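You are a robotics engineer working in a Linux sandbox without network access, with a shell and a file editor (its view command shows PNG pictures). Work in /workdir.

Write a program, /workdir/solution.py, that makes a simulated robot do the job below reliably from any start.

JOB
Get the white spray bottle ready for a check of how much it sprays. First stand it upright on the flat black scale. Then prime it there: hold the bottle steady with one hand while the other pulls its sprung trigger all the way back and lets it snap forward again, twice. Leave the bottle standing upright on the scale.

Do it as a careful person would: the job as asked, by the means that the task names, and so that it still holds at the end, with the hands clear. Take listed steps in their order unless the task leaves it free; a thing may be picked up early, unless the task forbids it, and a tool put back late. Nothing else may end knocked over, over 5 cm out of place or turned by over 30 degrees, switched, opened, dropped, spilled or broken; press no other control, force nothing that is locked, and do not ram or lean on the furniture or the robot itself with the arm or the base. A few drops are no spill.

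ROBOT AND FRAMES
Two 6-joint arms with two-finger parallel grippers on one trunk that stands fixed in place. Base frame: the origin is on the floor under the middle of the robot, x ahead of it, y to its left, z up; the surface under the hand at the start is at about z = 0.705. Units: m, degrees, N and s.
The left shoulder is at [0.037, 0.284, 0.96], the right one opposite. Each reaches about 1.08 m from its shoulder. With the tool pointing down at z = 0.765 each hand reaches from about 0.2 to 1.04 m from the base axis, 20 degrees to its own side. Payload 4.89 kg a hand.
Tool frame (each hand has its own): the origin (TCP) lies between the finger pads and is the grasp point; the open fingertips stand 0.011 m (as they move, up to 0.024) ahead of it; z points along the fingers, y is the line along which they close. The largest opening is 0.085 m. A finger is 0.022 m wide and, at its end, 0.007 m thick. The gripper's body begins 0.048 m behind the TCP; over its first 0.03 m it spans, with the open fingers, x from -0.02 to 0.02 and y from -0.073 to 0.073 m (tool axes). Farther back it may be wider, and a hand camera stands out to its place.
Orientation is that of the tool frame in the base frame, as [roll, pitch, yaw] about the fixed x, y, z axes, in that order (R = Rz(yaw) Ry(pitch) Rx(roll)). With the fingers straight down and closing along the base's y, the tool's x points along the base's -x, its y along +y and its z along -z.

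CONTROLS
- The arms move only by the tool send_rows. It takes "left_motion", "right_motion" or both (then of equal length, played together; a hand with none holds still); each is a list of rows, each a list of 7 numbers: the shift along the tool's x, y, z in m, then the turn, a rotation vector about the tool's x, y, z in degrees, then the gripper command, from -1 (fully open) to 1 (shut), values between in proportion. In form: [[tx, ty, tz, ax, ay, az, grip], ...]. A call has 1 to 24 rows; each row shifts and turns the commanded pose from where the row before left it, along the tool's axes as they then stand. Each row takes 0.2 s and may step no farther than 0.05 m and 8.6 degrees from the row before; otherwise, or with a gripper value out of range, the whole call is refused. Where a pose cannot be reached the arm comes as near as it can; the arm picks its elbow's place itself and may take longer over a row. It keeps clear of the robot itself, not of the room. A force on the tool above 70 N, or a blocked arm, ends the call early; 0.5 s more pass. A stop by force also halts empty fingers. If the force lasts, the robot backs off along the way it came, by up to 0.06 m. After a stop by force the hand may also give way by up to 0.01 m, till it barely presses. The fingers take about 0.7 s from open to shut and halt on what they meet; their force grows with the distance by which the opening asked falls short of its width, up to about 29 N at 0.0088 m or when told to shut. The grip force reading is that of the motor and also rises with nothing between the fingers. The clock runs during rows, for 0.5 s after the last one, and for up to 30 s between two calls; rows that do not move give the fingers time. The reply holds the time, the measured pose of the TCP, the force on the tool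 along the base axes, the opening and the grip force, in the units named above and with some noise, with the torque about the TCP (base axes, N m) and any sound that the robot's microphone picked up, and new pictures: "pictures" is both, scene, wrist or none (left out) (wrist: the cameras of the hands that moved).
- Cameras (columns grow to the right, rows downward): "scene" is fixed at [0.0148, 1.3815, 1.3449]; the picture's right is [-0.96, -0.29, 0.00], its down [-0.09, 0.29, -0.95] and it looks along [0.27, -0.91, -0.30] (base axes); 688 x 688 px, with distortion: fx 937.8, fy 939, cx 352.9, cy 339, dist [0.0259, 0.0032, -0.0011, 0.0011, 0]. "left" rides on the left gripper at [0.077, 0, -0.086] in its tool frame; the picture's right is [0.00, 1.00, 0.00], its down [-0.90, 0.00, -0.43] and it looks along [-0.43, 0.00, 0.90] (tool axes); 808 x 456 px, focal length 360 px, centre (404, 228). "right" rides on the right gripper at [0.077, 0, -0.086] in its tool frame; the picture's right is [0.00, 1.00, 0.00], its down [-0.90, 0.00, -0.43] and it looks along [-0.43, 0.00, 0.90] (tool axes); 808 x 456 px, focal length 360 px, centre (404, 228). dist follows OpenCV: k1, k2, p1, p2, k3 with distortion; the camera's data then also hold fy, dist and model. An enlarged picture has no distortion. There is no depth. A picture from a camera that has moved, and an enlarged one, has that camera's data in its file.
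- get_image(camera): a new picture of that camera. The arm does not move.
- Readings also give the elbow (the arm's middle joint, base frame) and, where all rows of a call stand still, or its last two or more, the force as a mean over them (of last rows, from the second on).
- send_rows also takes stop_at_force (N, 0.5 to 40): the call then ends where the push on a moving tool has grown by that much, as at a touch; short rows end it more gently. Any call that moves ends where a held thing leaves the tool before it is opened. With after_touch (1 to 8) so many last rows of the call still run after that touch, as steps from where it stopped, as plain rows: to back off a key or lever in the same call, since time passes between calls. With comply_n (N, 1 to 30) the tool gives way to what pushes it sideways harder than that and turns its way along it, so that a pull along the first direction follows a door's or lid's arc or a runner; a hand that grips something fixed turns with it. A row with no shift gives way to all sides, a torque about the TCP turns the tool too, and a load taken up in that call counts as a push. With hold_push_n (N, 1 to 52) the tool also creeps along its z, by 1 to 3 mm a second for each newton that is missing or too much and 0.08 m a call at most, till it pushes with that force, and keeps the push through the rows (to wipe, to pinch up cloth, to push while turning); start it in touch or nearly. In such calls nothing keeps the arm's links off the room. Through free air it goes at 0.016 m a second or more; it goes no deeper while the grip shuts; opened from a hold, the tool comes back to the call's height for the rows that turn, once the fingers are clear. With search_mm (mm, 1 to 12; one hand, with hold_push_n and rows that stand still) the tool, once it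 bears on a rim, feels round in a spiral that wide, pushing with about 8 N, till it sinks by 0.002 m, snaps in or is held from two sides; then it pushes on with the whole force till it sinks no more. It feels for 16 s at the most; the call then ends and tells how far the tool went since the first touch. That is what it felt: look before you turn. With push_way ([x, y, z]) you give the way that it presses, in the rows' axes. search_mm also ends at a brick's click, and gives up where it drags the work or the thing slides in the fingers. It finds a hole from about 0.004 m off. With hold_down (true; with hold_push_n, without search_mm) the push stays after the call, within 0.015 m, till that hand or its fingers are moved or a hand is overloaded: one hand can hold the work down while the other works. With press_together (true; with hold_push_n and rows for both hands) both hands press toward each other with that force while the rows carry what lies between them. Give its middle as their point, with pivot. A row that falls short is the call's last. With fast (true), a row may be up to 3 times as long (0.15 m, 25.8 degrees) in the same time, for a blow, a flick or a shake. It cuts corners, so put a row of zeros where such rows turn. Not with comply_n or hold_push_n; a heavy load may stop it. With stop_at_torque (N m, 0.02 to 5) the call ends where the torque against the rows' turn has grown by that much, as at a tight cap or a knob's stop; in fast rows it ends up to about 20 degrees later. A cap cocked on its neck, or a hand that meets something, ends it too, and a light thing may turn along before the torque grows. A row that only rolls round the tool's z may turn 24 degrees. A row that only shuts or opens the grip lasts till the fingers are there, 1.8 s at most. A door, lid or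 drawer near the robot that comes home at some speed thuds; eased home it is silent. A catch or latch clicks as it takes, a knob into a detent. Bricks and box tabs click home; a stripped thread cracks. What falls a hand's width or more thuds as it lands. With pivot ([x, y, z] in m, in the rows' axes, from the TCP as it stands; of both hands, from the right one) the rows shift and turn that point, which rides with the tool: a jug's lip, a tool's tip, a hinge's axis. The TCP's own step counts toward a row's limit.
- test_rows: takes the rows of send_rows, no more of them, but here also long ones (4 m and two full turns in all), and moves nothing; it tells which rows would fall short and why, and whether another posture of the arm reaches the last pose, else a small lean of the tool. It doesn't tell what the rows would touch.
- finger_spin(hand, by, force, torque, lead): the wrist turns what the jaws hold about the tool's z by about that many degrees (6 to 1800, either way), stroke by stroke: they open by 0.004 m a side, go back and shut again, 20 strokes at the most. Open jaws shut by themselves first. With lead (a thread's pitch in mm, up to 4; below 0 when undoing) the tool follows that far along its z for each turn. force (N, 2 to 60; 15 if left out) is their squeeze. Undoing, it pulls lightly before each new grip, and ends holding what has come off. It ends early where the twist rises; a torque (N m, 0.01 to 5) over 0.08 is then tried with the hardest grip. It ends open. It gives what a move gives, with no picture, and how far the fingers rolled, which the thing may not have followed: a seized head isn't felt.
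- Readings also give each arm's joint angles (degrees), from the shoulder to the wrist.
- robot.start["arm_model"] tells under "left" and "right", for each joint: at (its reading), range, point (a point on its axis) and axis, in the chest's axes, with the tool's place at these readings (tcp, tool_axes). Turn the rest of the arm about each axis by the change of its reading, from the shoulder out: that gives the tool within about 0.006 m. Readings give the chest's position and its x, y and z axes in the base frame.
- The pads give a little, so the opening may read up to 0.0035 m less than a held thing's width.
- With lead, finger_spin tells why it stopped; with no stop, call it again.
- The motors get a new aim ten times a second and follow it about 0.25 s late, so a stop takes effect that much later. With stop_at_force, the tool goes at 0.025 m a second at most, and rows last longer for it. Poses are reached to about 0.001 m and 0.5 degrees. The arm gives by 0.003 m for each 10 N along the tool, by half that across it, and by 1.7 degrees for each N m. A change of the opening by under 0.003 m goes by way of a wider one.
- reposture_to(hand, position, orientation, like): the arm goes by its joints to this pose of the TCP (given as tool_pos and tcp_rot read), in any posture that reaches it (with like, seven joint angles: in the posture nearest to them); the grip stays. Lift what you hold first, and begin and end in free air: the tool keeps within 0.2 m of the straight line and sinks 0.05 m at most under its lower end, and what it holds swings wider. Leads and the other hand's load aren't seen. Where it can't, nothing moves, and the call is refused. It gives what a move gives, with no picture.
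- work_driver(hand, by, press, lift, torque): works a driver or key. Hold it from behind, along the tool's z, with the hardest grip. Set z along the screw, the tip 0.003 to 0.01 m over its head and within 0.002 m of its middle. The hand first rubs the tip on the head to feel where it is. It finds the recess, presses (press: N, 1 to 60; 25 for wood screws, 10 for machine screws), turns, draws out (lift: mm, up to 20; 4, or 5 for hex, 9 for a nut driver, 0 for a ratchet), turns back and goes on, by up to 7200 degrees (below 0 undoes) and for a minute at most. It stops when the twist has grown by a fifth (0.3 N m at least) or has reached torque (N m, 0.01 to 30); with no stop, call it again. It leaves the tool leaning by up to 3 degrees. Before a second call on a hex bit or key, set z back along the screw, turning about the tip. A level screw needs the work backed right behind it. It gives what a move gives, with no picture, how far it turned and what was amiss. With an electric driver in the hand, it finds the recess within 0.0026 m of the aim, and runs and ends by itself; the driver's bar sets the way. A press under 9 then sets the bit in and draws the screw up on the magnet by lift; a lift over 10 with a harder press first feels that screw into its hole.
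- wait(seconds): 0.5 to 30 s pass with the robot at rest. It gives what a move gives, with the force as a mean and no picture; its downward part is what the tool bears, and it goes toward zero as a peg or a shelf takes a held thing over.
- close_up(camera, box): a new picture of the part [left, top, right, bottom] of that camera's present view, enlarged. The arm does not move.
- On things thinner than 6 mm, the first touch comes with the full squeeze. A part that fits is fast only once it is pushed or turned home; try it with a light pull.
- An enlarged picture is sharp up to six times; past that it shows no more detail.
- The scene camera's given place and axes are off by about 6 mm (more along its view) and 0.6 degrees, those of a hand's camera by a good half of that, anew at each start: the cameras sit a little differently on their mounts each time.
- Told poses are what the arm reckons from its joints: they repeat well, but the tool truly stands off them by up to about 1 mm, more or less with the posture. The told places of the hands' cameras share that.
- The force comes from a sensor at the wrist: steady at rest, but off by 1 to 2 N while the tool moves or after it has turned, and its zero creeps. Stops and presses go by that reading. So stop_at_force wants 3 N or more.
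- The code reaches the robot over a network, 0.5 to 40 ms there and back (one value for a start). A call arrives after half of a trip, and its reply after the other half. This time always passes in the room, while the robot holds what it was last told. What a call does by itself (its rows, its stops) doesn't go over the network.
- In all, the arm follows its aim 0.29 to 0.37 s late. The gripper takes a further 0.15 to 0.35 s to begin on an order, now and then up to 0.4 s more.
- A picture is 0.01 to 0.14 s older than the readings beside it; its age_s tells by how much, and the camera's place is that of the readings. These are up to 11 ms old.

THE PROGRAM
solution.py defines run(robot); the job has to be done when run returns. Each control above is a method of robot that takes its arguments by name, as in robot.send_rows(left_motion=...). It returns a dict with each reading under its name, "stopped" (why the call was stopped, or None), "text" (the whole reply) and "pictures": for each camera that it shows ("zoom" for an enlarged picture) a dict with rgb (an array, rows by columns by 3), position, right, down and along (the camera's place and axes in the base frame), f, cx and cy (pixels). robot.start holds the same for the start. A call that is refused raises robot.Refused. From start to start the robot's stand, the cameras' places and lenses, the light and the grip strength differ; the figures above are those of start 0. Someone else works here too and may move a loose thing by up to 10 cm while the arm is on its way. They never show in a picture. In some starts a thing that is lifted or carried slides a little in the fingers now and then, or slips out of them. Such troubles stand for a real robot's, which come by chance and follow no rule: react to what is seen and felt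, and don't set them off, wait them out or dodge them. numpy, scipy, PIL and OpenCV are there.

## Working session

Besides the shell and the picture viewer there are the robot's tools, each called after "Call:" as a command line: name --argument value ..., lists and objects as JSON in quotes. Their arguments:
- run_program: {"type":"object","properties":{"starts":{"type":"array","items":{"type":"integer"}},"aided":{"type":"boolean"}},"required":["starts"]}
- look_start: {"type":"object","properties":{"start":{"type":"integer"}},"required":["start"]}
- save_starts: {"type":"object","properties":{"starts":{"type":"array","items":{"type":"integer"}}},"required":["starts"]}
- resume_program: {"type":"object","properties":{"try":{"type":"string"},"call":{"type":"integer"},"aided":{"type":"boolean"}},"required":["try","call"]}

Start 0 reads:
time: 0.0
left_tool_pos: [0.5207, 0.2066, 1.0691]
left_tcp_rot: [-180.0, 0.0, -180.0]
left_contact_force: [0.0, 0.0, 0.0]
left_wrist_torque: [0.0, 0.0, 0.0]
left_opening: 0.0851
left_gripper_force: 0.1
left_joint angles: [9.5, 0.7, 0.0, 100.2, 100.8, 90.0, 9.5]
left_elbow: [0.0642, 0.412, 1.385]
right_tool_pos: [0.548, -0.2497, 1.0541]
right_tcp_rot: [-180.0, 0.0, 180.0]
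right_contact_force: [0.0, 0.0, 0.0]
right_wrist_torque: [0.0, 0.0, 0.0]
right_opening: 0.0851
right_gripper_force: 0.1
right_joint angles: [4.2, 2.3, 0.0, 100.8, 103.1, 90.0, 4.2]
right_elbow: [0.0769, -0.4122, 1.3848]
chest position: [0.0, -0.0, 0.9601]
chest axes: [[1.0, 0.0, 0.0], [0.0, 1.0, 0.0], [0.0, 0.0, 1.0]]
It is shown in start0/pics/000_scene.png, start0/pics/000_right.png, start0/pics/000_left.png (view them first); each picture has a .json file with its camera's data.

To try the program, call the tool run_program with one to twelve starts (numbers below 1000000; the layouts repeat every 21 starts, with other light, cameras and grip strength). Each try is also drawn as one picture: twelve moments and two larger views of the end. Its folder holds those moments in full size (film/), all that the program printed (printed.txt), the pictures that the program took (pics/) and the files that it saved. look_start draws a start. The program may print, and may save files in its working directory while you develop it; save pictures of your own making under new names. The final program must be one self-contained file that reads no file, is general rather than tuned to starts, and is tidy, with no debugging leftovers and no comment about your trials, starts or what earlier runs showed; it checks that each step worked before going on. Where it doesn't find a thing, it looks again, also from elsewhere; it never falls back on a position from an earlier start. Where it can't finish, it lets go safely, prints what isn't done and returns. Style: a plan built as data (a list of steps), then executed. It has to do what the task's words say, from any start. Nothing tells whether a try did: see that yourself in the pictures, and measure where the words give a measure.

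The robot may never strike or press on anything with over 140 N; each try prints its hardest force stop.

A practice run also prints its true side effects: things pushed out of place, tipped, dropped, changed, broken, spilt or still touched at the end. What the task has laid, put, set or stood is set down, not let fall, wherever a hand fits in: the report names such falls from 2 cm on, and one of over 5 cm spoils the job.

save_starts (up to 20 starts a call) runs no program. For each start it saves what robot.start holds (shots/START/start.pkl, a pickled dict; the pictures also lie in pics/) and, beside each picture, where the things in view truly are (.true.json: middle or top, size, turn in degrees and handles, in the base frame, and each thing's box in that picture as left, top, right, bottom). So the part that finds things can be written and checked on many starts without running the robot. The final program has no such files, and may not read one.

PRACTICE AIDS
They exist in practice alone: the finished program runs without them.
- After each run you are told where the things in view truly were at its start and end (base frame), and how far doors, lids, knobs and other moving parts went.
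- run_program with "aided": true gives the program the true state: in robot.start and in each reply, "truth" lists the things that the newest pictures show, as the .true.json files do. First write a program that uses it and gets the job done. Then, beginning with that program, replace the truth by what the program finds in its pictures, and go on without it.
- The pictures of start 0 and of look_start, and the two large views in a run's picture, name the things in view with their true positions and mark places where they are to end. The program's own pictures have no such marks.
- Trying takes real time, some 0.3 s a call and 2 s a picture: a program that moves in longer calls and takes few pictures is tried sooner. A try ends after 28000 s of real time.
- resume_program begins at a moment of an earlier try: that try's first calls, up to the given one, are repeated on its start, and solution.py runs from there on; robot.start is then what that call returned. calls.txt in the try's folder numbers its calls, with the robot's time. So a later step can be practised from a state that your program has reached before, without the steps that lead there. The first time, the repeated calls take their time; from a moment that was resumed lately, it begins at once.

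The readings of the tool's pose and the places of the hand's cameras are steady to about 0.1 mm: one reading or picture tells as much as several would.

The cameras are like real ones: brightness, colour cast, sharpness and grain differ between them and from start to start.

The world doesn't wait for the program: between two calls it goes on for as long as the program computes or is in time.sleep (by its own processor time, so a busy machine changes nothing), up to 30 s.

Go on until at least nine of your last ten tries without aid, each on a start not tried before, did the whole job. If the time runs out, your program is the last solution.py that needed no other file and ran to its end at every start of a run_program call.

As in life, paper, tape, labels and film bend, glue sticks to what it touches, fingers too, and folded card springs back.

```bash
cd /workdir && ls -laR . | head -50 && cat start0/pics/*.json; nproc; python3 -c "import cv2, scipy, numpy; print(cv2.__version__, scipy.__version__, numpy.__version__)"
```

```text
.:
total 16
drwxr-xr-x  4 agent agent 4096 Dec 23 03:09 .
drwxr-xr-x 22 root  root  4096 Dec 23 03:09 ..
drwxr-xr-x  2 agent agent 4096 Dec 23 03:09 pics
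drwxr-xr-x  3 agent agent 4096 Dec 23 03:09 start0

./pics:
total 8
drwxr-xr-x 2 agent agent 4096 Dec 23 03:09 .
drwxr-xr-x 4 agent agent 4096 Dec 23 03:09 ..

./start0:
total 12
drwxr-xr-x 3 agent agent 4096 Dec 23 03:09 .
drwxr-xr-x 4 agent agent 4096 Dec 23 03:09 ..
drwxr-xr-x 2 agent agent 4096 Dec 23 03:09 pics

./start0/pics:
total 1636
drwxr-xr-x 2 agent agent   4096 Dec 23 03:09 .
drwxr-xr-x 3 agent agent   4096 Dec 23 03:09 ..
-rw-r--r-- 1 agent agent    189 Jan  1  1970 000_left.json
-rw-r--r-- 1 agent agent 500151 Jan  1  1970 000_left.png
-rw-r--r-- 1 agent agent    191 Jan  1  1970 000_right.json
-rw-r--r-- 1 agent agent 485491 Jan  1  1970 000_right.png
-rw-r--r-- 1 agent agent    277 Jan  1  1970 000_scene.json
-rw-r--r-- 1 agent agent 661299 Jan  1  1970 000_scene.png
{"position": [0.444, 0.2069, 1.156], "right": [-0.0003, 1.0, 0.0], "down": [0.9034, 0.0003, 0.4288], "along": [0.4288, 0.0002, -0.9034], "f": 359.9, "cx": 404.0, "cy": 228.0, "age_s": 0.09}{"position": [0.4711, -0.2499, 1.1405], "right": [-0.0001, 1.0, 0.0001], "down": [0.903, 0.0, 0.4297], "along": [0.4297, 0.0002, -0.903], "f": 359.9, "cx": 404.0, "cy": 228.0, "age_s": 0.094}{"position": [0.0148, 1.3815, 1.3449], "right": [-0.9585, -0.2851, 0.0], "down": [-0.0864, 0.2906, -0.9529], "along": [0.2717, -0.9134, -0.3032], "f": 937.8, "cx": 352.9, "cy": 339.0, "fy": 939.0, "dist": [0.0259, 0.0032, -0.0011, 0.0011, 0], "model": "radial", "age_s": 0.105}2
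4.12.0 1.16.1 2.3.5
```

View /workdir/start0/pics/000_scene.png

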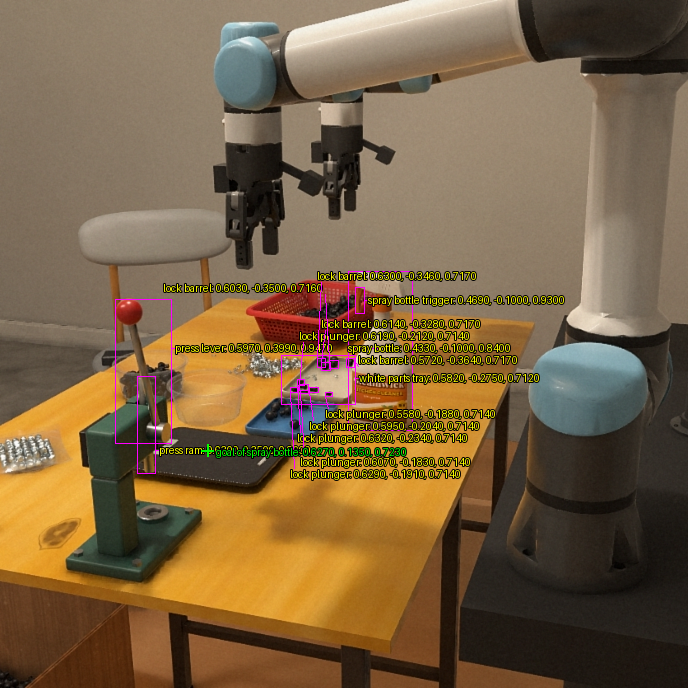

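View /workdir/start0/pics/000_right.png

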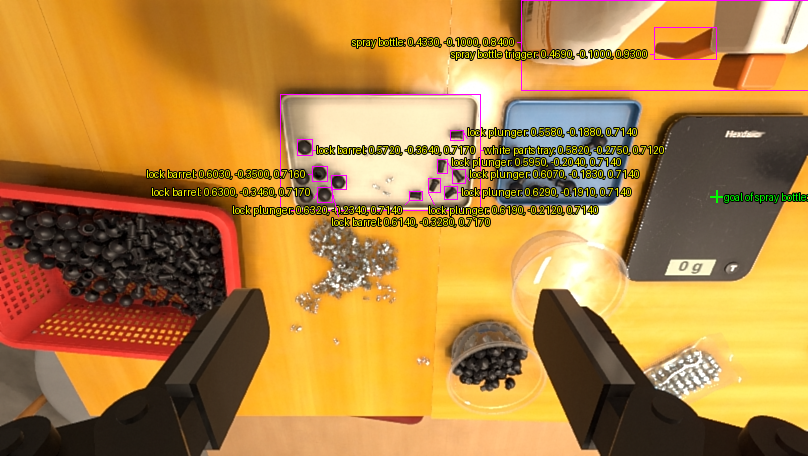

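View /workdir/start0/pics/000_left.png

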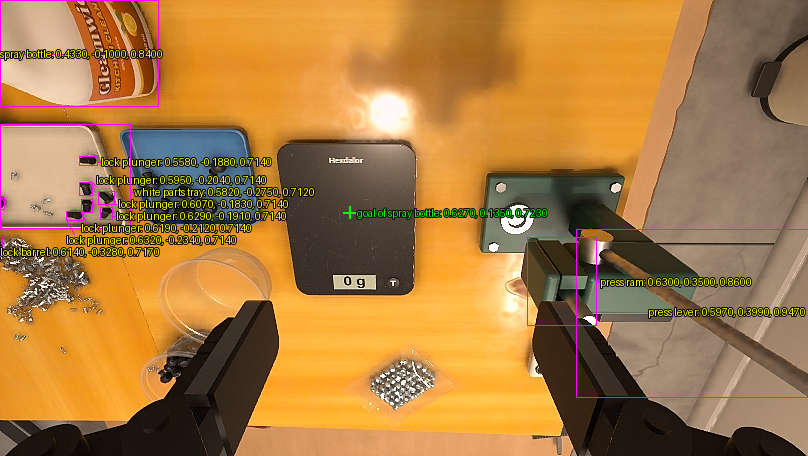

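Call:
save_starts --starts '[0,1,2,3,4,5,6,7,8,9,10,11,12,13,14,15,16,17,18,19]'

```text
shots/0: start.pkl, pics/000_scene.true.json, pics/000_right.true.json, pics/000_left.true.json
shots/1: start.pkl, pics/000_scene.true.json, pics/000_right.true.json, pics/000_left.true.json
shots/2: start.pkl, pics/000_scene.true.json, pics/000_right.true.json, pics/000_left.true.json
shots/3: start.pkl, pics/000_scene.true.json, pics/000_right.true.json, pics/000_left.true.json
shots/4: start.pkl, pics/000_scene.true.json, pics/000_right.true.json, pics/000_left.true.json
shots/5: start.pkl, pics/000_scene.true.json, pics/000_right.true.json, pics/000_left.true.json
shots/6: start.pkl, pics/000_scene.true.json, pics/000_right.true.json, pics/000_left.true.json
shots/7: start.pkl, pics/000_scene.true.json, pics/000_right.true.json, pics/000_left.true.json
shots/8: start.pkl, pics/000_scene.true.json, pics/000_right.true.json, pics/000_left.true.json
shots/9: start.pkl, pics/000_scene.true.json, pics/000_right.true.json, pics/000_left.true.json
shots/10: start.pkl, pics/000_scene.true.json, pics/000_right.true.json, pics/000_left.true.json
shots/11: start.pkl, pics/000_scene.true.json, pics/000_right.true.json, pics/000_left.true.json
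shots/12: start.pkl, pics/000_scene.true.json, pics/000_right.true.json, pics/000_left.true.json
shots/13: start.pkl, pics/000_scene.true.json, pics/000_right.true.json, pics/000_left.true.json
shots/14: start.pkl, pics/000_scene.true.json, pics/000_right.true.json, pics/000_left.true.json
shots/15: start.pkl, pics/000_scene.true.json, pics/000_right.true.json, pics/000_left.true.json
shots/16: start.pkl, pics/000_scene.true.json, pics/000_right.true.json, pics/000_left.true.json
shots/17: start.pkl, pics/000_scene.true.json, pics/000_right.true.json, pics/000_left.true.json
shots/18: start.pkl, pics/000_scene.true.json, pics/000_right.true.json, pics/000_left.true.json
shots/19: start.pkl, pics/000_scene.true.json, pics/000_right.true.json, pics/000_left.true.json
```

Call:
save_starts --starts '[20,21,22,23,24,25,26,27,28,29,30,31,32,33,34,35,36,37,38,39]'

```text
shots/20: start.pkl, pics/000_scene.true.json, pics/000_right.true.json, pics/000_left.true.json
shots/21: start.pkl, pics/000_scene.true.json, pics/000_right.true.json, pics/000_left.true.json
shots/22: start.pkl, pics/000_scene.true.json, pics/000_right.true.json, pics/000_left.true.json
shots/23: start.pkl, pics/000_scene.true.json, pics/000_right.true.json, pics/000_left.true.json
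shots/24: start.pkl, pics/000_scene.true.json, pics/000_right.true.json, pics/000_left.true.json
shots/25: start.pkl, pics/000_scene.true.json, pics/000_right.true.json, pics/000_left.true.json
shots/26: start.pkl, pics/000_scene.true.json, pics/000_right.true.json, pics/000_left.true.json
shots/27: start.pkl, pics/000_scene.true.json, pics/000_right.true.json, pics/000_left.true.json
shots/28: start.pkl, pics/000_scene.true.json, pics/000_right.true.json, pics/000_left.true.json
shots/29: start.pkl, pics/000_scene.true.json, pics/000_right.true.json, pics/000_left.true.json
shots/30: start.pkl, pics/000_scene.true.json, pics/000_right.true.json, pics/000_left.true.json
shots/31: start.pkl, pics/000_scene.true.json, pics/000_right.true.json, pics/000_left.true.json
shots/32: start.pkl, pics/000_scene.true.json, pics/000_right.true.json, pics/000_left.true.json
shots/33: start.pkl, pics/000_scene.true.json, pics/000_right.true.json, pics/000_left.true.json
shots/34: start.pkl, pics/000_scene.true.json, pics/000_right.true.json, pics/000_left.true.json
shots/35: start.pkl, pics/000_scene.true.json, pics/000_right.true.json, pics/000_left.true.json
shots/36: start.pkl, pics/000_scene.true.json, pics/000_right.true.json, pics/000_left.true.json
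shots/37: start.pkl, pics/000_scene.true.json, pics/000_right.true.json, pics/000_left.true.json
shots/38: start.pkl, pics/000_scene.true.json, pics/000_right.true.json, pics/000_left.true.json
shots/39: start.pkl, pics/000_scene.true.json, pics/000_right.true.json, pics/000_left.true.json
```

```bash
cd /workdir && ls shots/0 shots/0/pics; cat shots/0/pics/000_scene.true.json; echo; python3 -c "
import pickle
s=pickle.load(open('shots/0/start.pkl','rb'))
for k,v in s.items():
    if k=='pictures':
        for c,p in v.items(): print(c,{a:(b if a!='rgb' else b.shape) for a,b in p.items()})
    else: print(k,':',v)
"
```

```text
shots/0:
pics
start.pkl

shots/0/pics:
000_left.json
000_left.png
000_left.true.json
000_right.json
000_right.png
000_right.true.json
000_scene.json
000_scene.png
000_scene.true.json
{"time_s": 0.0, "things": [{"name": "spray bottle", "centre": [0.433, -0.1, 0.84], "size": [0.111, 0.058, 0.27], "yaw": 180.0, "tilt": 0, "foot_top_z": [0.705, 0.975], "box": [348, 271, 412, 430]}, {"name": "kitchen scale pan", "top": [0.627, 0.135, 0.723], "size": [0.146, 0.14], "yaw": 90.0}, {"name": "spray bottle trigger", "centre": [0.469, -0.1, 0.93], "handles": [[0.476, -0.1, 0.925]], "moves": "turns", "axis": [0.0, 1.0, 0.0], "pivot": [0.465, -0.1, 0.953], "now": -0.0, "shut_open": [0.0, 20.0], "box": [355, 287, 364, 313]}, {"name": "press lever", "centre": [0.597, 0.399, 0.947], "handles": [[0.597, 0.423, 1.039]], "moves": "turns", "axis": [1.0, 0.0, 0.0], "pivot": [0.597, 0.377, 0.865], "now": -0.0, "shut_open": [0.0, 110.0], "box": [115, 299, 171, 443]}, {"name": "press ram", "centre": [0.63, 0.35, 0.86], "moves": "slides", "axis": [0.0, 0.0, -1.0], "now": -0.0, "shut_open": [0.0, 0.048], "box": [137, 376, 155, 473]}, {"name": "lock plunger", "centre": [0.558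, -0.188, 0.714], "size": [0.011, 0.01, 0.015], "yaw": -177.0, "tilt": 83, "foot_top_z": [0.708, 0.72], "box": [325, 392, 332, 396]}, {"name": "lock plunger", "centre": [0.595, -0.204, 0.714], "size": [0.011, 0.01, 0.015], "yaw": -98.0, "tilt": 83, "foot_top_z": [0.708, 0.72], "box": [309, 387, 318, 392]}, {"name": "white parts tray", "centre": [0.582, -0.275, 0.712], "size": [0.22, 0.135, 0.014], "yaw": 90.0, "tilt": 0, "foot_top_z": [0.705, 0.719], "box": [281, 355, 355, 404]}, {"name": "lock plunger", "centre": [0.619, -0.212, 0.714], "size": [0.011, 0.01, 0.015], "yaw": -112.0, "tilt": 83, "foot_top_z": [0.708, 0.72], "box": [299, 384, 308, 390]}, {"name": "lock plunger", "centre": [0.632, -0.234, 0.714], "size": [0.011, 0.01, 0.015], "yaw": 177.0, "tilt": 83, "foot_top_z": [0.708, 0.72], "box": [297, 379, 304, 385]}, {"name": "lock barrel", "centre": [0.614, -0.328, 0.717], "size": [0.018, 0.018, 0.015], "yaw": -152.0, "tilt": 90, "foot_top_z": [0.705, 0.73], "box": [321, 362, 330, 370]}, {"name": "lock plunger", "centre": [0.607, -0.183, 0.714], "size": [0.011, 0.01, 0.015], "yaw": 129.0, "tilt": 83, "foot_top_z": [0.708, 0.72], "box": [300, 390, 308, 393]}, {"name": "lock plunger", "centre": [0.629, -0.191, 0.714], "size": [0.011, 0.01, 0.015], "yaw": -136.0, "tilt": 83, "foot_top_z": [0.708, 0.72], "box": [290, 387, 298, 392]}, {"name": "lock barrel", "centre": [0.572, -0.364, 0.717], "size": [0.018, 0.018, 0.015], "yaw": -129.0, "tilt": 90, "foot_top_z": [0.705, 0.73], "box": [346, 358, 354, 367]}, {"name": "lock barrel", "centre": [0.603, -0.35, 0.716], "size": [0.018, 0.018, 0.015], "yaw": 108.0, "tilt": 0, "foot_top_z": [0.709, 0.724], "box": [329, 360, 338, 368]}, {"name": "lock barrel", "centre": [0.63, -0.346, 0.717], "size": [0.018, 0.018, 0.015], "yaw":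 43.0, "tilt": 90, "foot_top_z": [0.705, 0.73], "box": [317, 358, 325, 367]}]}
stopped : None
text : time: 0.0
left_tool_pos: [0.5207, 0.2066, 1.0691]
left_tcp_rot: [-180.0, 0.0, -180.0]
left_contact_force: [0.0, 0.0, 0.0]
left_wrist_torque: [0.0, 0.0, 0.0]
left_opening: 0.0851
left_gripper_force: 0.1
left_joint angles: [9.5, 0.7, 0.0, 100.2, 100.8, 90.0, 9.5]
left_elbow: [0.0642, 0.412, 1.385]
right_tool_pos: [0.548, -0.2497, 1.0541]
right_tcp_rot: [-180.0, 0.0, 180.0]
right_contact_force: [0.0, 0.0, 0.0]
right_wrist_torque: [0.0, 0.0, 0.0]
right_opening: 0.0851
right_gripper_force: 0.1
right_joint angles: [4.2, 2.3, 0.0, 100.8, 103.1, 90.0, 4.2]
right_elbow: [0.0769, -0.4122, 1.3848]
chest position: [0.0, -0.0, 0.9601]
chest axes: [[1.0, 0.0, 0.0], [0.0, 1.0, 0.0], [0.0, 0.0, 1.0]]
time : 0.0
left_tool_pos : [0.5207, 0.2066, 1.0691]
left_tcp_rot : [-180.0, 0.0, -180.0]
left_contact_force : [0.0, 0.0, 0.0]
left_wrist_torque : [0.0, 0.0, 0.0]
left_opening : 0.0851
left_gripper_force : 0.1
left_joint angles : [9.5, 0.7, 0.0, 100.2, 100.8, 90.0, 9.5]
left_elbow : [0.0642, 0.412, 1.385]
right_tool_pos : [0.548, -0.2497, 1.0541]
right_tcp_rot : [-180.0, 0.0, 180.0]
right_contact_force : [0.0, 0.0, 0.0]
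right_wrist_torque : [0.0, 0.0, 0.0]
right_opening : 0.0851
right_gripper_force : 0.1
right_joint angles : [4.2, 2.3, 0.0, 100.8, 103.1, 90.0, 4.2]
right_elbow : [0.0769, -0.4122, 1.3848]
chest position : [0.0, -0.0, 0.9601]
chest axes : [[1.0, 0.0, 0.0], [0.0, 1.0, 0.0], [0.0, 0.0, 1.0]]
scene {'position': array([0.0148, 1.3815, 1.3449]), 'right': array([-0.9585, -0.2851,  0.    ]), 'down': array([-0.0864,  0.2906, -0.9529]), 'along': array([ 0.2717, -0.9134, -0.3032]), 'f': 937.8, 'cx': 352.9, 'cy': 339.0, 'fy': 939.0, 'dist': array([ 0.0259,  0.0032, -0.0011,  0.0011,  0.    ]), 'model': 'radial', 'age_s': 0.105, 'rgb': (688, 688, 3)}
right {'position': array([ 0.4711, -0.2499,  1.1405]), 'right': array([-1.e-04,  1.e+00,  1.e-04]), 'down': array([0.903 , 0.    , 0.4297]), 'along': array([ 4.297e-01,  2.000e-04, -9.030e-01]), 'f': 359.9, 'cx': 404.0, 'cy': 228.0, 'age_s': 0.094, 'rgb': (456, 808, 3)}
left {'position': array([0.444 , 0.2069, 1.156 ]), 'right': array([-3.e-04,  1.e+00,  0.e+00]), 'down': array([9.034e-01, 3.000e-04, 4.288e-01]), 'along': array([ 4.288e-01,  2.000e-04, -9.034e-01]), 'f': 359.9, 'cx': 404.0, 'cy': 228.0, 'age_s': 0.09, 'rgb': (456, 808, 3)}
arm_model : {'left': {'at': [9.53, 0.68, 0.0, 100.17, 100.81, 89.99, 9.53], 'range': [[-170.0, 170.0], [-95.0, 112.0], [0.0, 0.0], [2.0, 164.0], [-66.0, 273.0], [-170.0, 170.0], [-175.0, 175.0]], 'point': [[0.06, 0.42, 0.0], [0.0372, 0.2839, 0.0], [0.0372, 0.2839, 0.0], [0.0638, 0.4123, 0.425], [0.4435, 0.3485, 0.3512], [0.4225, 0.2233, 0.3512], [0.521, 0.2067, 0.2512]], 'axis': [[0.0, 0.0, -1.0], [0.1655, 0.9862, 0.0], [0.0, 0.0, 0.0], [0.1655, 0.9862, 0.0], [-0.1655, -0.9862, 0.0], [0.9862, -0.1655, -0.0005], [0.0006, 0.0002, 1.0]], 'slides': [False, False, False, False, False, False, False], 'tcp':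 [0.5209, 0.2067, 0.1091], 'tool_axes': [[-1.0, -0.0001, 0.0006], [-0.0001, 1.0, -0.0002], [-0.0006, -0.0002, -1.0]]}, 'right': {'at': [4.2, 2.3, 0.0, 100.75, 103.1, 90.0, 4.19], 'range': [[-170.0, 170.0], [-95.0, 112.0], [0.0, 0.0], [2.0, 164.0], [-66.0, 273.0], [-170.0, 170.0], [-175.0, 175.0]], 'point': [[0.06, -0.42, 0.0], [0.0499, -0.2824, 0.0], [0.0499, -0.2824, 0.0], [0.0765, -0.4118, 0.4247], [0.4574, -0.3838, 0.3361], [0.4481, -0.2571, 0.3361], [0.5479, -0.2498, 0.2362]], 'axis': [[0.0, 0.0, 1.0], [-0.0733, 0.9973, 0.0], [0.0, 0.0, 0.0], [-0.0733, 0.9973, 0.0], [0.0733, -0.9973, 0.0], [-0.9973, -0.0733, -0.0007], [0.0007, 0.0, -1.0]], 'slides': [False, False, False, False, False, False, False], 'tcp': [0.548, -0.2498, 0.0941], 'tool_axes': [[-1.0, -0.0001, -0.0007], [-0.0001, 1.0, 0.0], [0.0007, 0.0, -1.0]]}}
```

```bash
cd /workdir && cat > lst.py <<'E'
import pickle,json,numpy as np
for i in range(40):
    s=pickle.load(open(f'shots/{i}/start.pkl','rb'))
    T={}
    for c in ['scene','left','right']:
        for t in json.load(open(f'shots/{i}/pics/000_{c}.true.json'))['things']:
            T.setdefault(t['name'],t)
    b=T.get('spray bottle');p=T.get('kitchen scale pan');tr=T.get('spray bottle trigger');l=T.get('press lever')
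    print(i,'B',b['centre'],b['size'],b['yaw'],b['tilt'],b['foot_top_z'],'| P',p and (p['top'],p['size'],p['yaw']),'| T',tr and (tr['pivot'],tr['handles'],tr['shut_open']),'| L',l and l['handles'], '| cam',s['pictures']['scene']['position'], s['chest position'],[k for k in T if k not in('spray bottle','kitchen scale pan','spray bottle trigger','press lever','press ram','lock plunger','lock barrel','white parts tray')])
E
python3 lst.py
python3 -c "
from PIL import Image
for k in range(2):
  W=Image.new('RGB',(4*500,3*500))
  for i in range(12):
    W.paste(Image.open(f'shots/{i+12*k}/pics/000_scene.png').resize((500,500)),((i%4)*500,(i//4)*500))
  W.save(f'pics/m{k}.png')
"
```

```text
0 B [0.433, -0.1, 0.84] [0.111, 0.058, 0.27] 180.0 0 [0.705, 0.975] | P ([0.627, 0.135, 0.723], [0.146, 0.14], 90.0) | T ([0.465, -0.1, 0.953], [[0.476, -0.1, 0.925]], [0.0, 20.0]) | L [[0.597, 0.423, 1.039]] | cam [0.0148 1.3815 1.3449] [0.0, -0.0, 0.9601] []
1 B [0.383, -0.05, 0.84] [0.111, 0.058, 0.27] 180.0 0 [0.705, 0.975] | P ([0.577, 0.185, 0.723], [0.146, 0.14], 90.0) | T ([0.415, -0.05, 0.953], [[0.426, -0.05, 0.925]], [0.0, 20.0]) | L [[0.547, 0.473, 1.039]] | cam [0.4745 0.7661 1.2108] [-0.0001, 0.0001, 0.9598] ['kitchen scale tare button']
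2 B [0.383, -0.1, 0.84] [0.111, 0.058, 0.27] 180.0 0 [0.705, 0.975] | P ([0.577, 0.135, 0.723], [0.146, 0.14], 90.0) | T ([0.415, -0.1, 0.953], [[0.426, -0.1, 0.925]], [0.0, 20.0]) | L [[0.547, 0.423, 1.039]] | cam [ 0.213  -0.7816  1.1568] [0.0001, -0.0, 0.9601] ['kitchen scale tare button', 'kitchen scale', 'lock spring', 'lock spring coils']
3 B [0.433, -0.1, 0.84] [0.111, 0.058, 0.27] 180.0 0 [0.705, 0.975] | P ([0.627, 0.135, 0.723], [0.146, 0.14], 90.0) | T ([0.465, -0.1, 0.953], [[0.476, -0.1, 0.925]], [0.0, 20.0]) | L [[0.597, 0.423, 1.039]] | cam [ 0.4161 -0.7871  1.0595] [-0.0, -0.0, 0.9599] ['kitchen scale', 'kitchen scale tare button']
4 B [0.383, -0.05, 0.84] [0.111, 0.058, 0.27] 180.0 0 [0.705, 0.975] | P ([0.577, 0.185, 0.723], [0.146, 0.14], 90.0) | T ([0.415, -0.05, 0.953], [[0.426, -0.05, 0.925]], [0.0, 20.0]) | L [[0.547, 0.473, 1.039]] | cam [ 0.3181 -0.7795  1.2479] [-0.0, -0.0002, 0.96] ['press counter reset key', 'kitchen scale tare button']
5 B [0.383, -0.1, 0.84] [0.111, 0.058, 0.27] -180.0 0 [0.705, 0.975] | P ([0.577, 0.135, 0.723], [0.146, 0.14], 90.0) | T ([0.415, -0.1, 0.953], [[0.426, -0.1, 0.925]], [0.0, 20.0]) | L [[0.547, 0.423, 1.039]] | cam [0.1769 0.6747 1.1396] [-0.0001, -0.0002, 0.96] ['kitchen scale']
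6 B [0.433, -0.1, 0.84] [0.111, 0.058, 0.27] 180.0 0 [0.705, 0.975] | P ([0.627, 0.135, 0.723], [0.146, 0.14], 90.0) | T ([0.465, -0.1, 0.953], [[0.476, -0.1, 0.925]], [0.0, 20.0]) | L [[0.597, 0.423, 1.039]] | cam [0.1895 0.6941 1.1095] [0.0001, -0.0, 0.9599] ['kitchen scale tare button', 'kitchen scale']
7 B [0.383, -0.05, 0.84] [0.111, 0.058, 0.27] 180.0 0 [0.705, 0.975] | P ([0.577, 0.185, 0.723], [0.146, 0.14], 90.0) | T ([0.415, -0.05, 0.953], [[0.426, -0.05, 0.925]], [0.0, 20.0]) | L [[0.547, 0.473, 1.039]] | cam [0.1277 0.8247 1.0868] [-0.0, -0.0001, 0.9599] ['kitchen scale tare button', 'kitchen scale', 'cord lock']
8 B [0.383, -0.1, 0.84] [0.111, 0.058, 0.27] 180.0 0 [0.705, 0.975] | P ([0.577, 0.135, 0.723], [0.146, 0.14], 90.0) | T ([0.415, -0.1, 0.953], [[0.426, -0.1, 0.925]], [0.0, 20.0]) | L [[0.547, 0.423, 1.039]] | cam [ 0.2966 -0.7885  1.1811] [-0.0001, -0.0001, 0.96] ['kitchen scale', 'kitchen scale tare button', 'lock spring']
9 B [0.433, -0.1, 0.84] [0.111, 0.058, 0.27] -180.0 0 [0.705, 0.975] | P ([0.627, 0.135, 0.723], [0.146, 0.14], 90.0) | T ([0.465, -0.1, 0.953], [[0.476, -0.1, 0.925]], [0.0, 20.0]) | L [[0.597, 0.424, 1.039]] | cam [0.3694 0.7221 1.0673] [-0.0, -0.0, 0.9601] ['kitchen scale', 'kitchen scale tare button']
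10 B [0.383, -0.05, 0.84] [0.111, 0.058, 0.27] 180.0 0 [0.705, 0.975] | P ([0.577, 0.185, 0.723], [0.146, 0.14], 90.0) | T ([0.415, -0.05, 0.953], [[0.426, -0.05, 0.925]], [0.0, 20.0]) | L [[0.547, 0.473, 1.039]] | cam [0.1311 0.7074 1.1625] [-0.0, 0.0001, 0.9599] []
11 B [0.383, -0.1, 0.84] [0.111, 0.058, 0.27] -180.0 0 [0.705, 0.975] | P ([0.577, 0.135, 0.723], [0.146, 0.14], 90.0) | T ([0.415, -0.1, 0.953], [[0.426, -0.1, 0.925]], [0.0, 20.0]) | L [[0.547, 0.423, 1.039]] | cam [0.542  0.8072 1.0975] [0.0001, 0.0002, 0.96] ['press counter reset key', 'kitchen scale tare button']
12 B [0.433, -0.1, 0.84] [0.111, 0.058, 0.27] 180.0 0 [0.705, 0.975] | P ([0.627, 0.135, 0.723], [0.146, 0.14], 90.0) | T ([0.465, -0.1, 0.953], [[0.476, -0.1, 0.925]], [0.0, 20.0]) | L [[0.597, 0.423, 1.039]] | cam [0.2964 0.7436 1.0643] [-0.0, 0.0, 0.96] ['kitchen scale']
13 B [0.383, -0.05, 0.84] [0.111, 0.058, 0.27] 180.0 0 [0.705, 0.975] | P ([0.577, 0.185, 0.723], [0.146, 0.14], 90.0) | T ([0.415, -0.05, 0.953], [[0.426, -0.05, 0.925]], [0.0, 20.0]) | L [[0.547, 0.473, 1.039]] | cam [ 0.3964 -0.8241  1.1778] [0.0002, -0.0001, 0.9599] ['lock spring']
14 B [0.383, -0.1, 0.84] [0.111, 0.058, 0.27] 180.0 0 [0.705, 0.975] | P ([0.577, 0.135, 0.723], [0.146, 0.14], 90.0) | T ([0.415, -0.1, 0.953], [[0.426, -0.1, 0.925]], [0.0, 20.0]) | L [[0.547, 0.423, 1.039]] | cam [ 0.2456 -0.7541  1.1582] [-0.0, 0.0001, 0.9599] []
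15 B [0.433, -0.1, 0.84] [0.111, 0.058, 0.27] -180.0 0 [0.705, 0.975] | P ([0.627, 0.135, 0.723], [0.146, 0.14], 90.0) | T ([0.465, -0.1, 0.953], [[0.476, -0.1, 0.925]], [0.0, 20.0]) | L [[0.597, 0.424, 1.039]] | cam [0.3659 0.7555 1.1727] [-0.0001, 0.0, 0.96] ['kitchen scale tare button', 'kitchen scale']
16 B [0.383, -0.05, 0.84] [0.111, 0.058, 0.27] 180.0 0 [0.705, 0.975] | P ([0.577, 0.185, 0.723], [0.146, 0.14], 90.0) | T ([0.415, -0.05, 0.953], [[0.426, -0.05, 0.925]], [0.0, 20.0]) | L [[0.547, 0.473, 1.039]] | cam [0.2505 0.7881 1.0404] [0.0, 0.0, 0.96] []
17 B [0.383, -0.1, 0.84] [0.111, 0.058, 0.27] -180.0 0 [0.705, 0.975] | P ([0.577, 0.135, 0.723], [0.146, 0.14], 90.0) | T ([0.415, -0.1, 0.953], [[0.426, -0.1, 0.925]], [0.0, 20.0]) | L [[0.547, 0.423, 1.039]] | cam [0.1694 0.6884 1.1878] [0.0001, -0.0001, 0.9599] []
18 B [0.383, -0.1, 0.84] [0.111, 0.058, 0.27] 180.0 0 [0.705, 0.975] | P ([0.577, 0.135, 0.723], [0.146, 0.14], 90.0) | T ([0.415, -0.1, 0.953], [[0.426, -0.1, 0.925]], [0.0, 20.0]) | L [[0.547, 0.423, 1.039]] | cam [ 0.384  -0.7986  1.0994] [-0.0001, -0.0001, 0.96] ['kitchen scale', 'lock spring', 'lock spring coils']
19 B [0.383, -0.1, 0.84] [0.111, 0.058, 0.27] -180.0 0 [0.705, 0.975] | P ([0.577, 0.135, 0.723], [0.146, 0.14], 90.0) | T ([0.415, -0.1, 0.953], [[0.426, -0.1, 0.925]], [0.0, 20.0]) | L [[0.547, 0.423, 1.039]] | cam [ 0.284  -0.8461  1.1268] [0.0001, -0.0001, 0.96] ['lock spring']
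20 B [0.383, -0.1, 0.84] [0.111, 0.058, 0.27] 180.0 0 [0.705, 0.975] | P ([0.577, 0.135, 0.723], [0.146, 0.14], 90.0) | T ([0.415, -0.1, 0.953], [[0.426, -0.1, 0.925]], [0.0, 20.0]) | L [[0.547, 0.423, 1.039]] | cam [ 0.1781 -1.0272  1.3262] [-0.0002, 0.0001, 0.96] ['kitchen scale', 'kitchen scale tare button', 'cord lock', 'cord lock button']
21 B [0.433, -0.1, 0.84] [0.111, 0.058, 0.27] -180.0 0 [0.705, 0.975] | P ([0.627, 0.135, 0.723], [0.146, 0.14], 90.0) | T ([0.465, -0.1, 0.953], [[0.476, -0.1, 0.925]], [0.0, 20.0]) | L [[0.597, 0.424, 1.039]] | cam [0.0838 1.073  1.2409] [0.0, -0.0001, 0.9598] []
22 B [0.383, -0.05, 0.84] [0.111, 0.058, 0.27] 180.0 0 [0.705, 0.975] | P ([0.577, 0.185, 0.723], [0.146, 0.14], 90.0) | T ([0.415, -0.05, 0.953], [[0.426, -0.05, 0.925]], [0.0, 20.0]) | L [[0.547, 0.473, 1.039]] | cam [0.3901 0.9395 1.0672] [0.0002, 0.0, 0.9599] ['cord lock', 'cord lock button']
23 B [0.383, -0.1, 0.84] [0.111, 0.058, 0.27] 180.0 0 [0.705, 0.975] | P ([0.577, 0.135, 0.723], [0.146, 0.14], 90.0) | T ([0.415, -0.1, 0.953], [[0.426, -0.1, 0.925]], [0.0, 20.0]) | L [[0.547, 0.423, 1.039]] | cam [0.2955 0.8017 1.2426] [0.0002, -0.0002, 0.96] ['press counter reset key', 'kitchen scale tare button', 'tally count key', 'tally reset key', 'tally counter', 'kitchen scale', 'bag of springs']
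24 B [0.433, -0.1, 0.84] [0.111, 0.058, 0.27] -180.0 0 [0.705, 0.975] | P ([0.627, 0.135, 0.723], [0.146, 0.14], 90.0) | T ([0.465, -0.1, 0.953], [[0.476, -0.1, 0.925]], [0.0, 20.0]) | L [[0.597, 0.424, 1.039]] | cam [ 0.5116 -1.2259  1.1621] [-0.0, -0.0, 0.9599] ['kitchen scale']
25 B [0.383, -0.05, 0.84] [0.111, 0.058, 0.27] 180.0 0 [0.705, 0.975] | P ([0.577, 0.185, 0.723], [0.146, 0.14], 90.0) | T ([0.415, -0.05, 0.953], [[0.426, -0.05, 0.925]], [0.0, 20.0]) | L [[0.547, 0.473, 1.039]] | cam [ 0.2561 -1.0823  1.2726] [0.0001, -0.0001, 0.96] ['press counter reset key', 'kitchen scale tare button', 'kitchen scale', 'tally count key', 'tally reset key', 'bag of springs', 'tally counter']
26 B [0.383, -0.1, 0.84] [0.111, 0.058, 0.27] 180.0 0 [0.705, 0.975] | P ([0.577, 0.135, 0.723], [0.146, 0.14], 90.0) | T ([0.415, -0.1, 0.953], [[0.426, -0.1, 0.925]], [0.0, 20.0]) | L [[0.547, 0.423, 1.039]] | cam [0.3435 0.8292 1.105 ] [-0.0001, 0.0001, 0.96] ['kitchen scale tare button', 'kitchen scale']
27 B [0.433, -0.1, 0.84] [0.111, 0.058, 0.27] -180.0 0 [0.705, 0.975] | P ([0.627, 0.135, 0.723], [0.146, 0.14], 90.0) | T ([0.465, -0.1, 0.953], [[0.476, -0.1, 0.925]], [0.0, 20.0]) | L [[0.597, 0.424, 1.039]] | cam [0.1593 0.6542 1.1469] [0.0001, 0.0, 0.9601] ['kitchen scale', 'cord lock', 'kitchen scale tare button', 'cord lock button']
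28 B [0.383, -0.05, 0.84] [0.111, 0.058, 0.27] 180.0 0 [0.705, 0.975] | P ([0.577, 0.185, 0.723], [0.146, 0.14], 90.0) | T ([0.415, -0.05, 0.953], [[0.426, -0.05, 0.925]], [0.0, 20.0]) | L [[0.547, 0.473, 1.039]] | cam [0.2095 0.8408 1.2228] [0.0002, 0.0, 0.96] ['kitchen scale tare button', 'kitchen scale', 'cord lock']
29 B [0.383, -0.1, 0.84] [0.111, 0.058, 0.27] -180.0 0 [0.705, 0.975] | P ([0.577, 0.135, 0.723], [0.146, 0.14], 90.0) | T ([0.415, -0.1, 0.953], [[0.426, -0.1, 0.925]], [0.0, 20.0]) | L [[0.547, 0.423, 1.039]] | cam [0.2688 1.0908 1.1055] [0.0001, 0.0, 0.96] ['kitchen scale', 'kitchen scale tare button']
30 B [0.433, -0.1, 0.84] [0.111, 0.058, 0.27] 180.0 0 [0.705, 0.975] | P ([0.627, 0.135, 0.723], [0.146, 0.14], 90.0) | T ([0.465, -0.1, 0.953], [[0.476, -0.1, 0.925]], [0.0, 20.0]) | L [[0.597, 0.423, 1.039]] | cam [0.2343 0.6895 1.0826] [-0.0001, 0.0002, 0.9598] ['kitchen scale', 'kitchen scale tare button']
31 B [0.383, -0.05, 0.84] [0.111, 0.058, 0.27] 180.0 0 [0.705, 0.975] | P ([0.577, 0.185, 0.723], [0.146, 0.14], 90.0) | T ([0.415, -0.05, 0.953], [[0.426, -0.05, 0.925]], [0.0, 20.0]) | L [[0.547, 0.473, 1.039]] | cam [0.3544 0.8108 1.0924] [0.0002, -0.0, 0.96] ['cord lock', 'cord lock button']
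32 B [0.383, -0.1, 0.84] [0.111, 0.058, 0.27] 180.0 0 [0.705, 0.975] | P ([0.577, 0.135, 0.723], [0.146, 0.14], 90.0) | T ([0.415, -0.1, 0.953], [[0.426, -0.1, 0.925]], [0.0, 20.0]) | L [[0.547, 0.423, 1.039]] | cam [ 0.3996 -0.731   1.1601] [0.0001, -0.0, 0.9599] ['cord lock', 'cord lock button']
33 B [0.433, -0.1, 0.84] [0.111, 0.058, 0.27] 180.0 0 [0.705, 0.975] | P ([0.627, 0.135, 0.723], [0.146, 0.14], 90.0) | T ([0.465, -0.1, 0.953], [[0.476, -0.1, 0.925]], [0.0, 20.0]) | L [[0.597, 0.423, 1.039]] | cam [0.3018 1.1084 1.088 ] [-0.0001, 0.0, 0.9601] ['cord lock', 'cord lock button']
34 B [0.383, -0.05, 0.84] [0.111, 0.058, 0.27] 180.0 0 [0.705, 0.975] | P ([0.577, 0.185, 0.723], [0.146, 0.14], 90.0) | T ([0.415, -0.05, 0.953], [[0.426, -0.05, 0.925]], [0.0, 20.0]) | L [[0.547, 0.473, 1.039]] | cam [ 0.2226 -0.6867  1.1334] [0.0002, 0.0, 0.9599] ['kitchen scale', 'lock spring', 'lock spring coils']
35 B [0.383, -0.1, 0.84] [0.111, 0.058, 0.27] -180.0 0 [0.705, 0.975] | P ([0.577, 0.135, 0.723], [0.146, 0.14], 90.0) | T ([0.415, -0.1, 0.953], [[0.426, -0.1, 0.925]], [0.0, 20.0]) | L [[0.547, 0.423, 1.039]] | cam [0.1719 0.7114 1.1724] [0.0001, 0.0, 0.9601] ['kitchen scale tare button']
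36 B [0.433, -0.1, 0.84] [0.111, 0.058, 0.27] -180.0 0 [0.705, 0.975] | P ([0.627, 0.135, 0.723], [0.146, 0.14], 90.0) | T ([0.465, -0.1, 0.953], [[0.476, -0.1, 0.925]], [0.0, 20.0]) | L [[0.597, 0.424, 1.039]] | cam [0.4315 0.6881 1.1857] [0.0001, -0.0001, 0.9601] ['kitchen scale', 'kitchen scale tare button']
37 B [0.383, -0.05, 0.84] [0.111, 0.058, 0.27] -180.0 0 [0.705, 0.975] | P ([0.577, 0.185, 0.723], [0.146, 0.14], 90.0) | T ([0.415, -0.05, 0.953], [[0.426, -0.05, 0.925]], [0.0, 20.0]) | L [[0.547, 0.473, 1.039]] | cam [ 0.2548 -0.7946  1.2522] [-0.0, -0.0001, 0.9601] ['press counter reset key', 'kitchen scale tare button', 'kitchen scale']
38 B [0.383, -0.1, 0.84] [0.111, 0.058, 0.27] 180.0 0 [0.705, 0.975] | P ([0.577, 0.135, 0.723], [0.146, 0.14], 90.0) | T ([0.415, -0.1, 0.953], [[0.426, -0.1, 0.925]], [0.0, 20.0]) | L [[0.547, 0.423, 1.039]] | cam [ 0.3799 -0.7737  1.173 ] [-0.0001, 0.0001, 0.9599] ['cord lock', 'cord lock button']
39 B [0.383, -0.1, 0.84] [0.111, 0.058, 0.27] -180.0 0 [0.705, 0.975] | P ([0.577, 0.135, 0.723], [0.146, 0.14], 90.0) | T ([0.415, -0.1, 0.953], [[0.426, -0.1, 0.925]], [0.0, 20.0]) | L [[0.547, 0.423, 1.039]] | cam [ 0.3593 -0.7958  1.2564] [-0.0002, -0.0001, 0.96] []
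```

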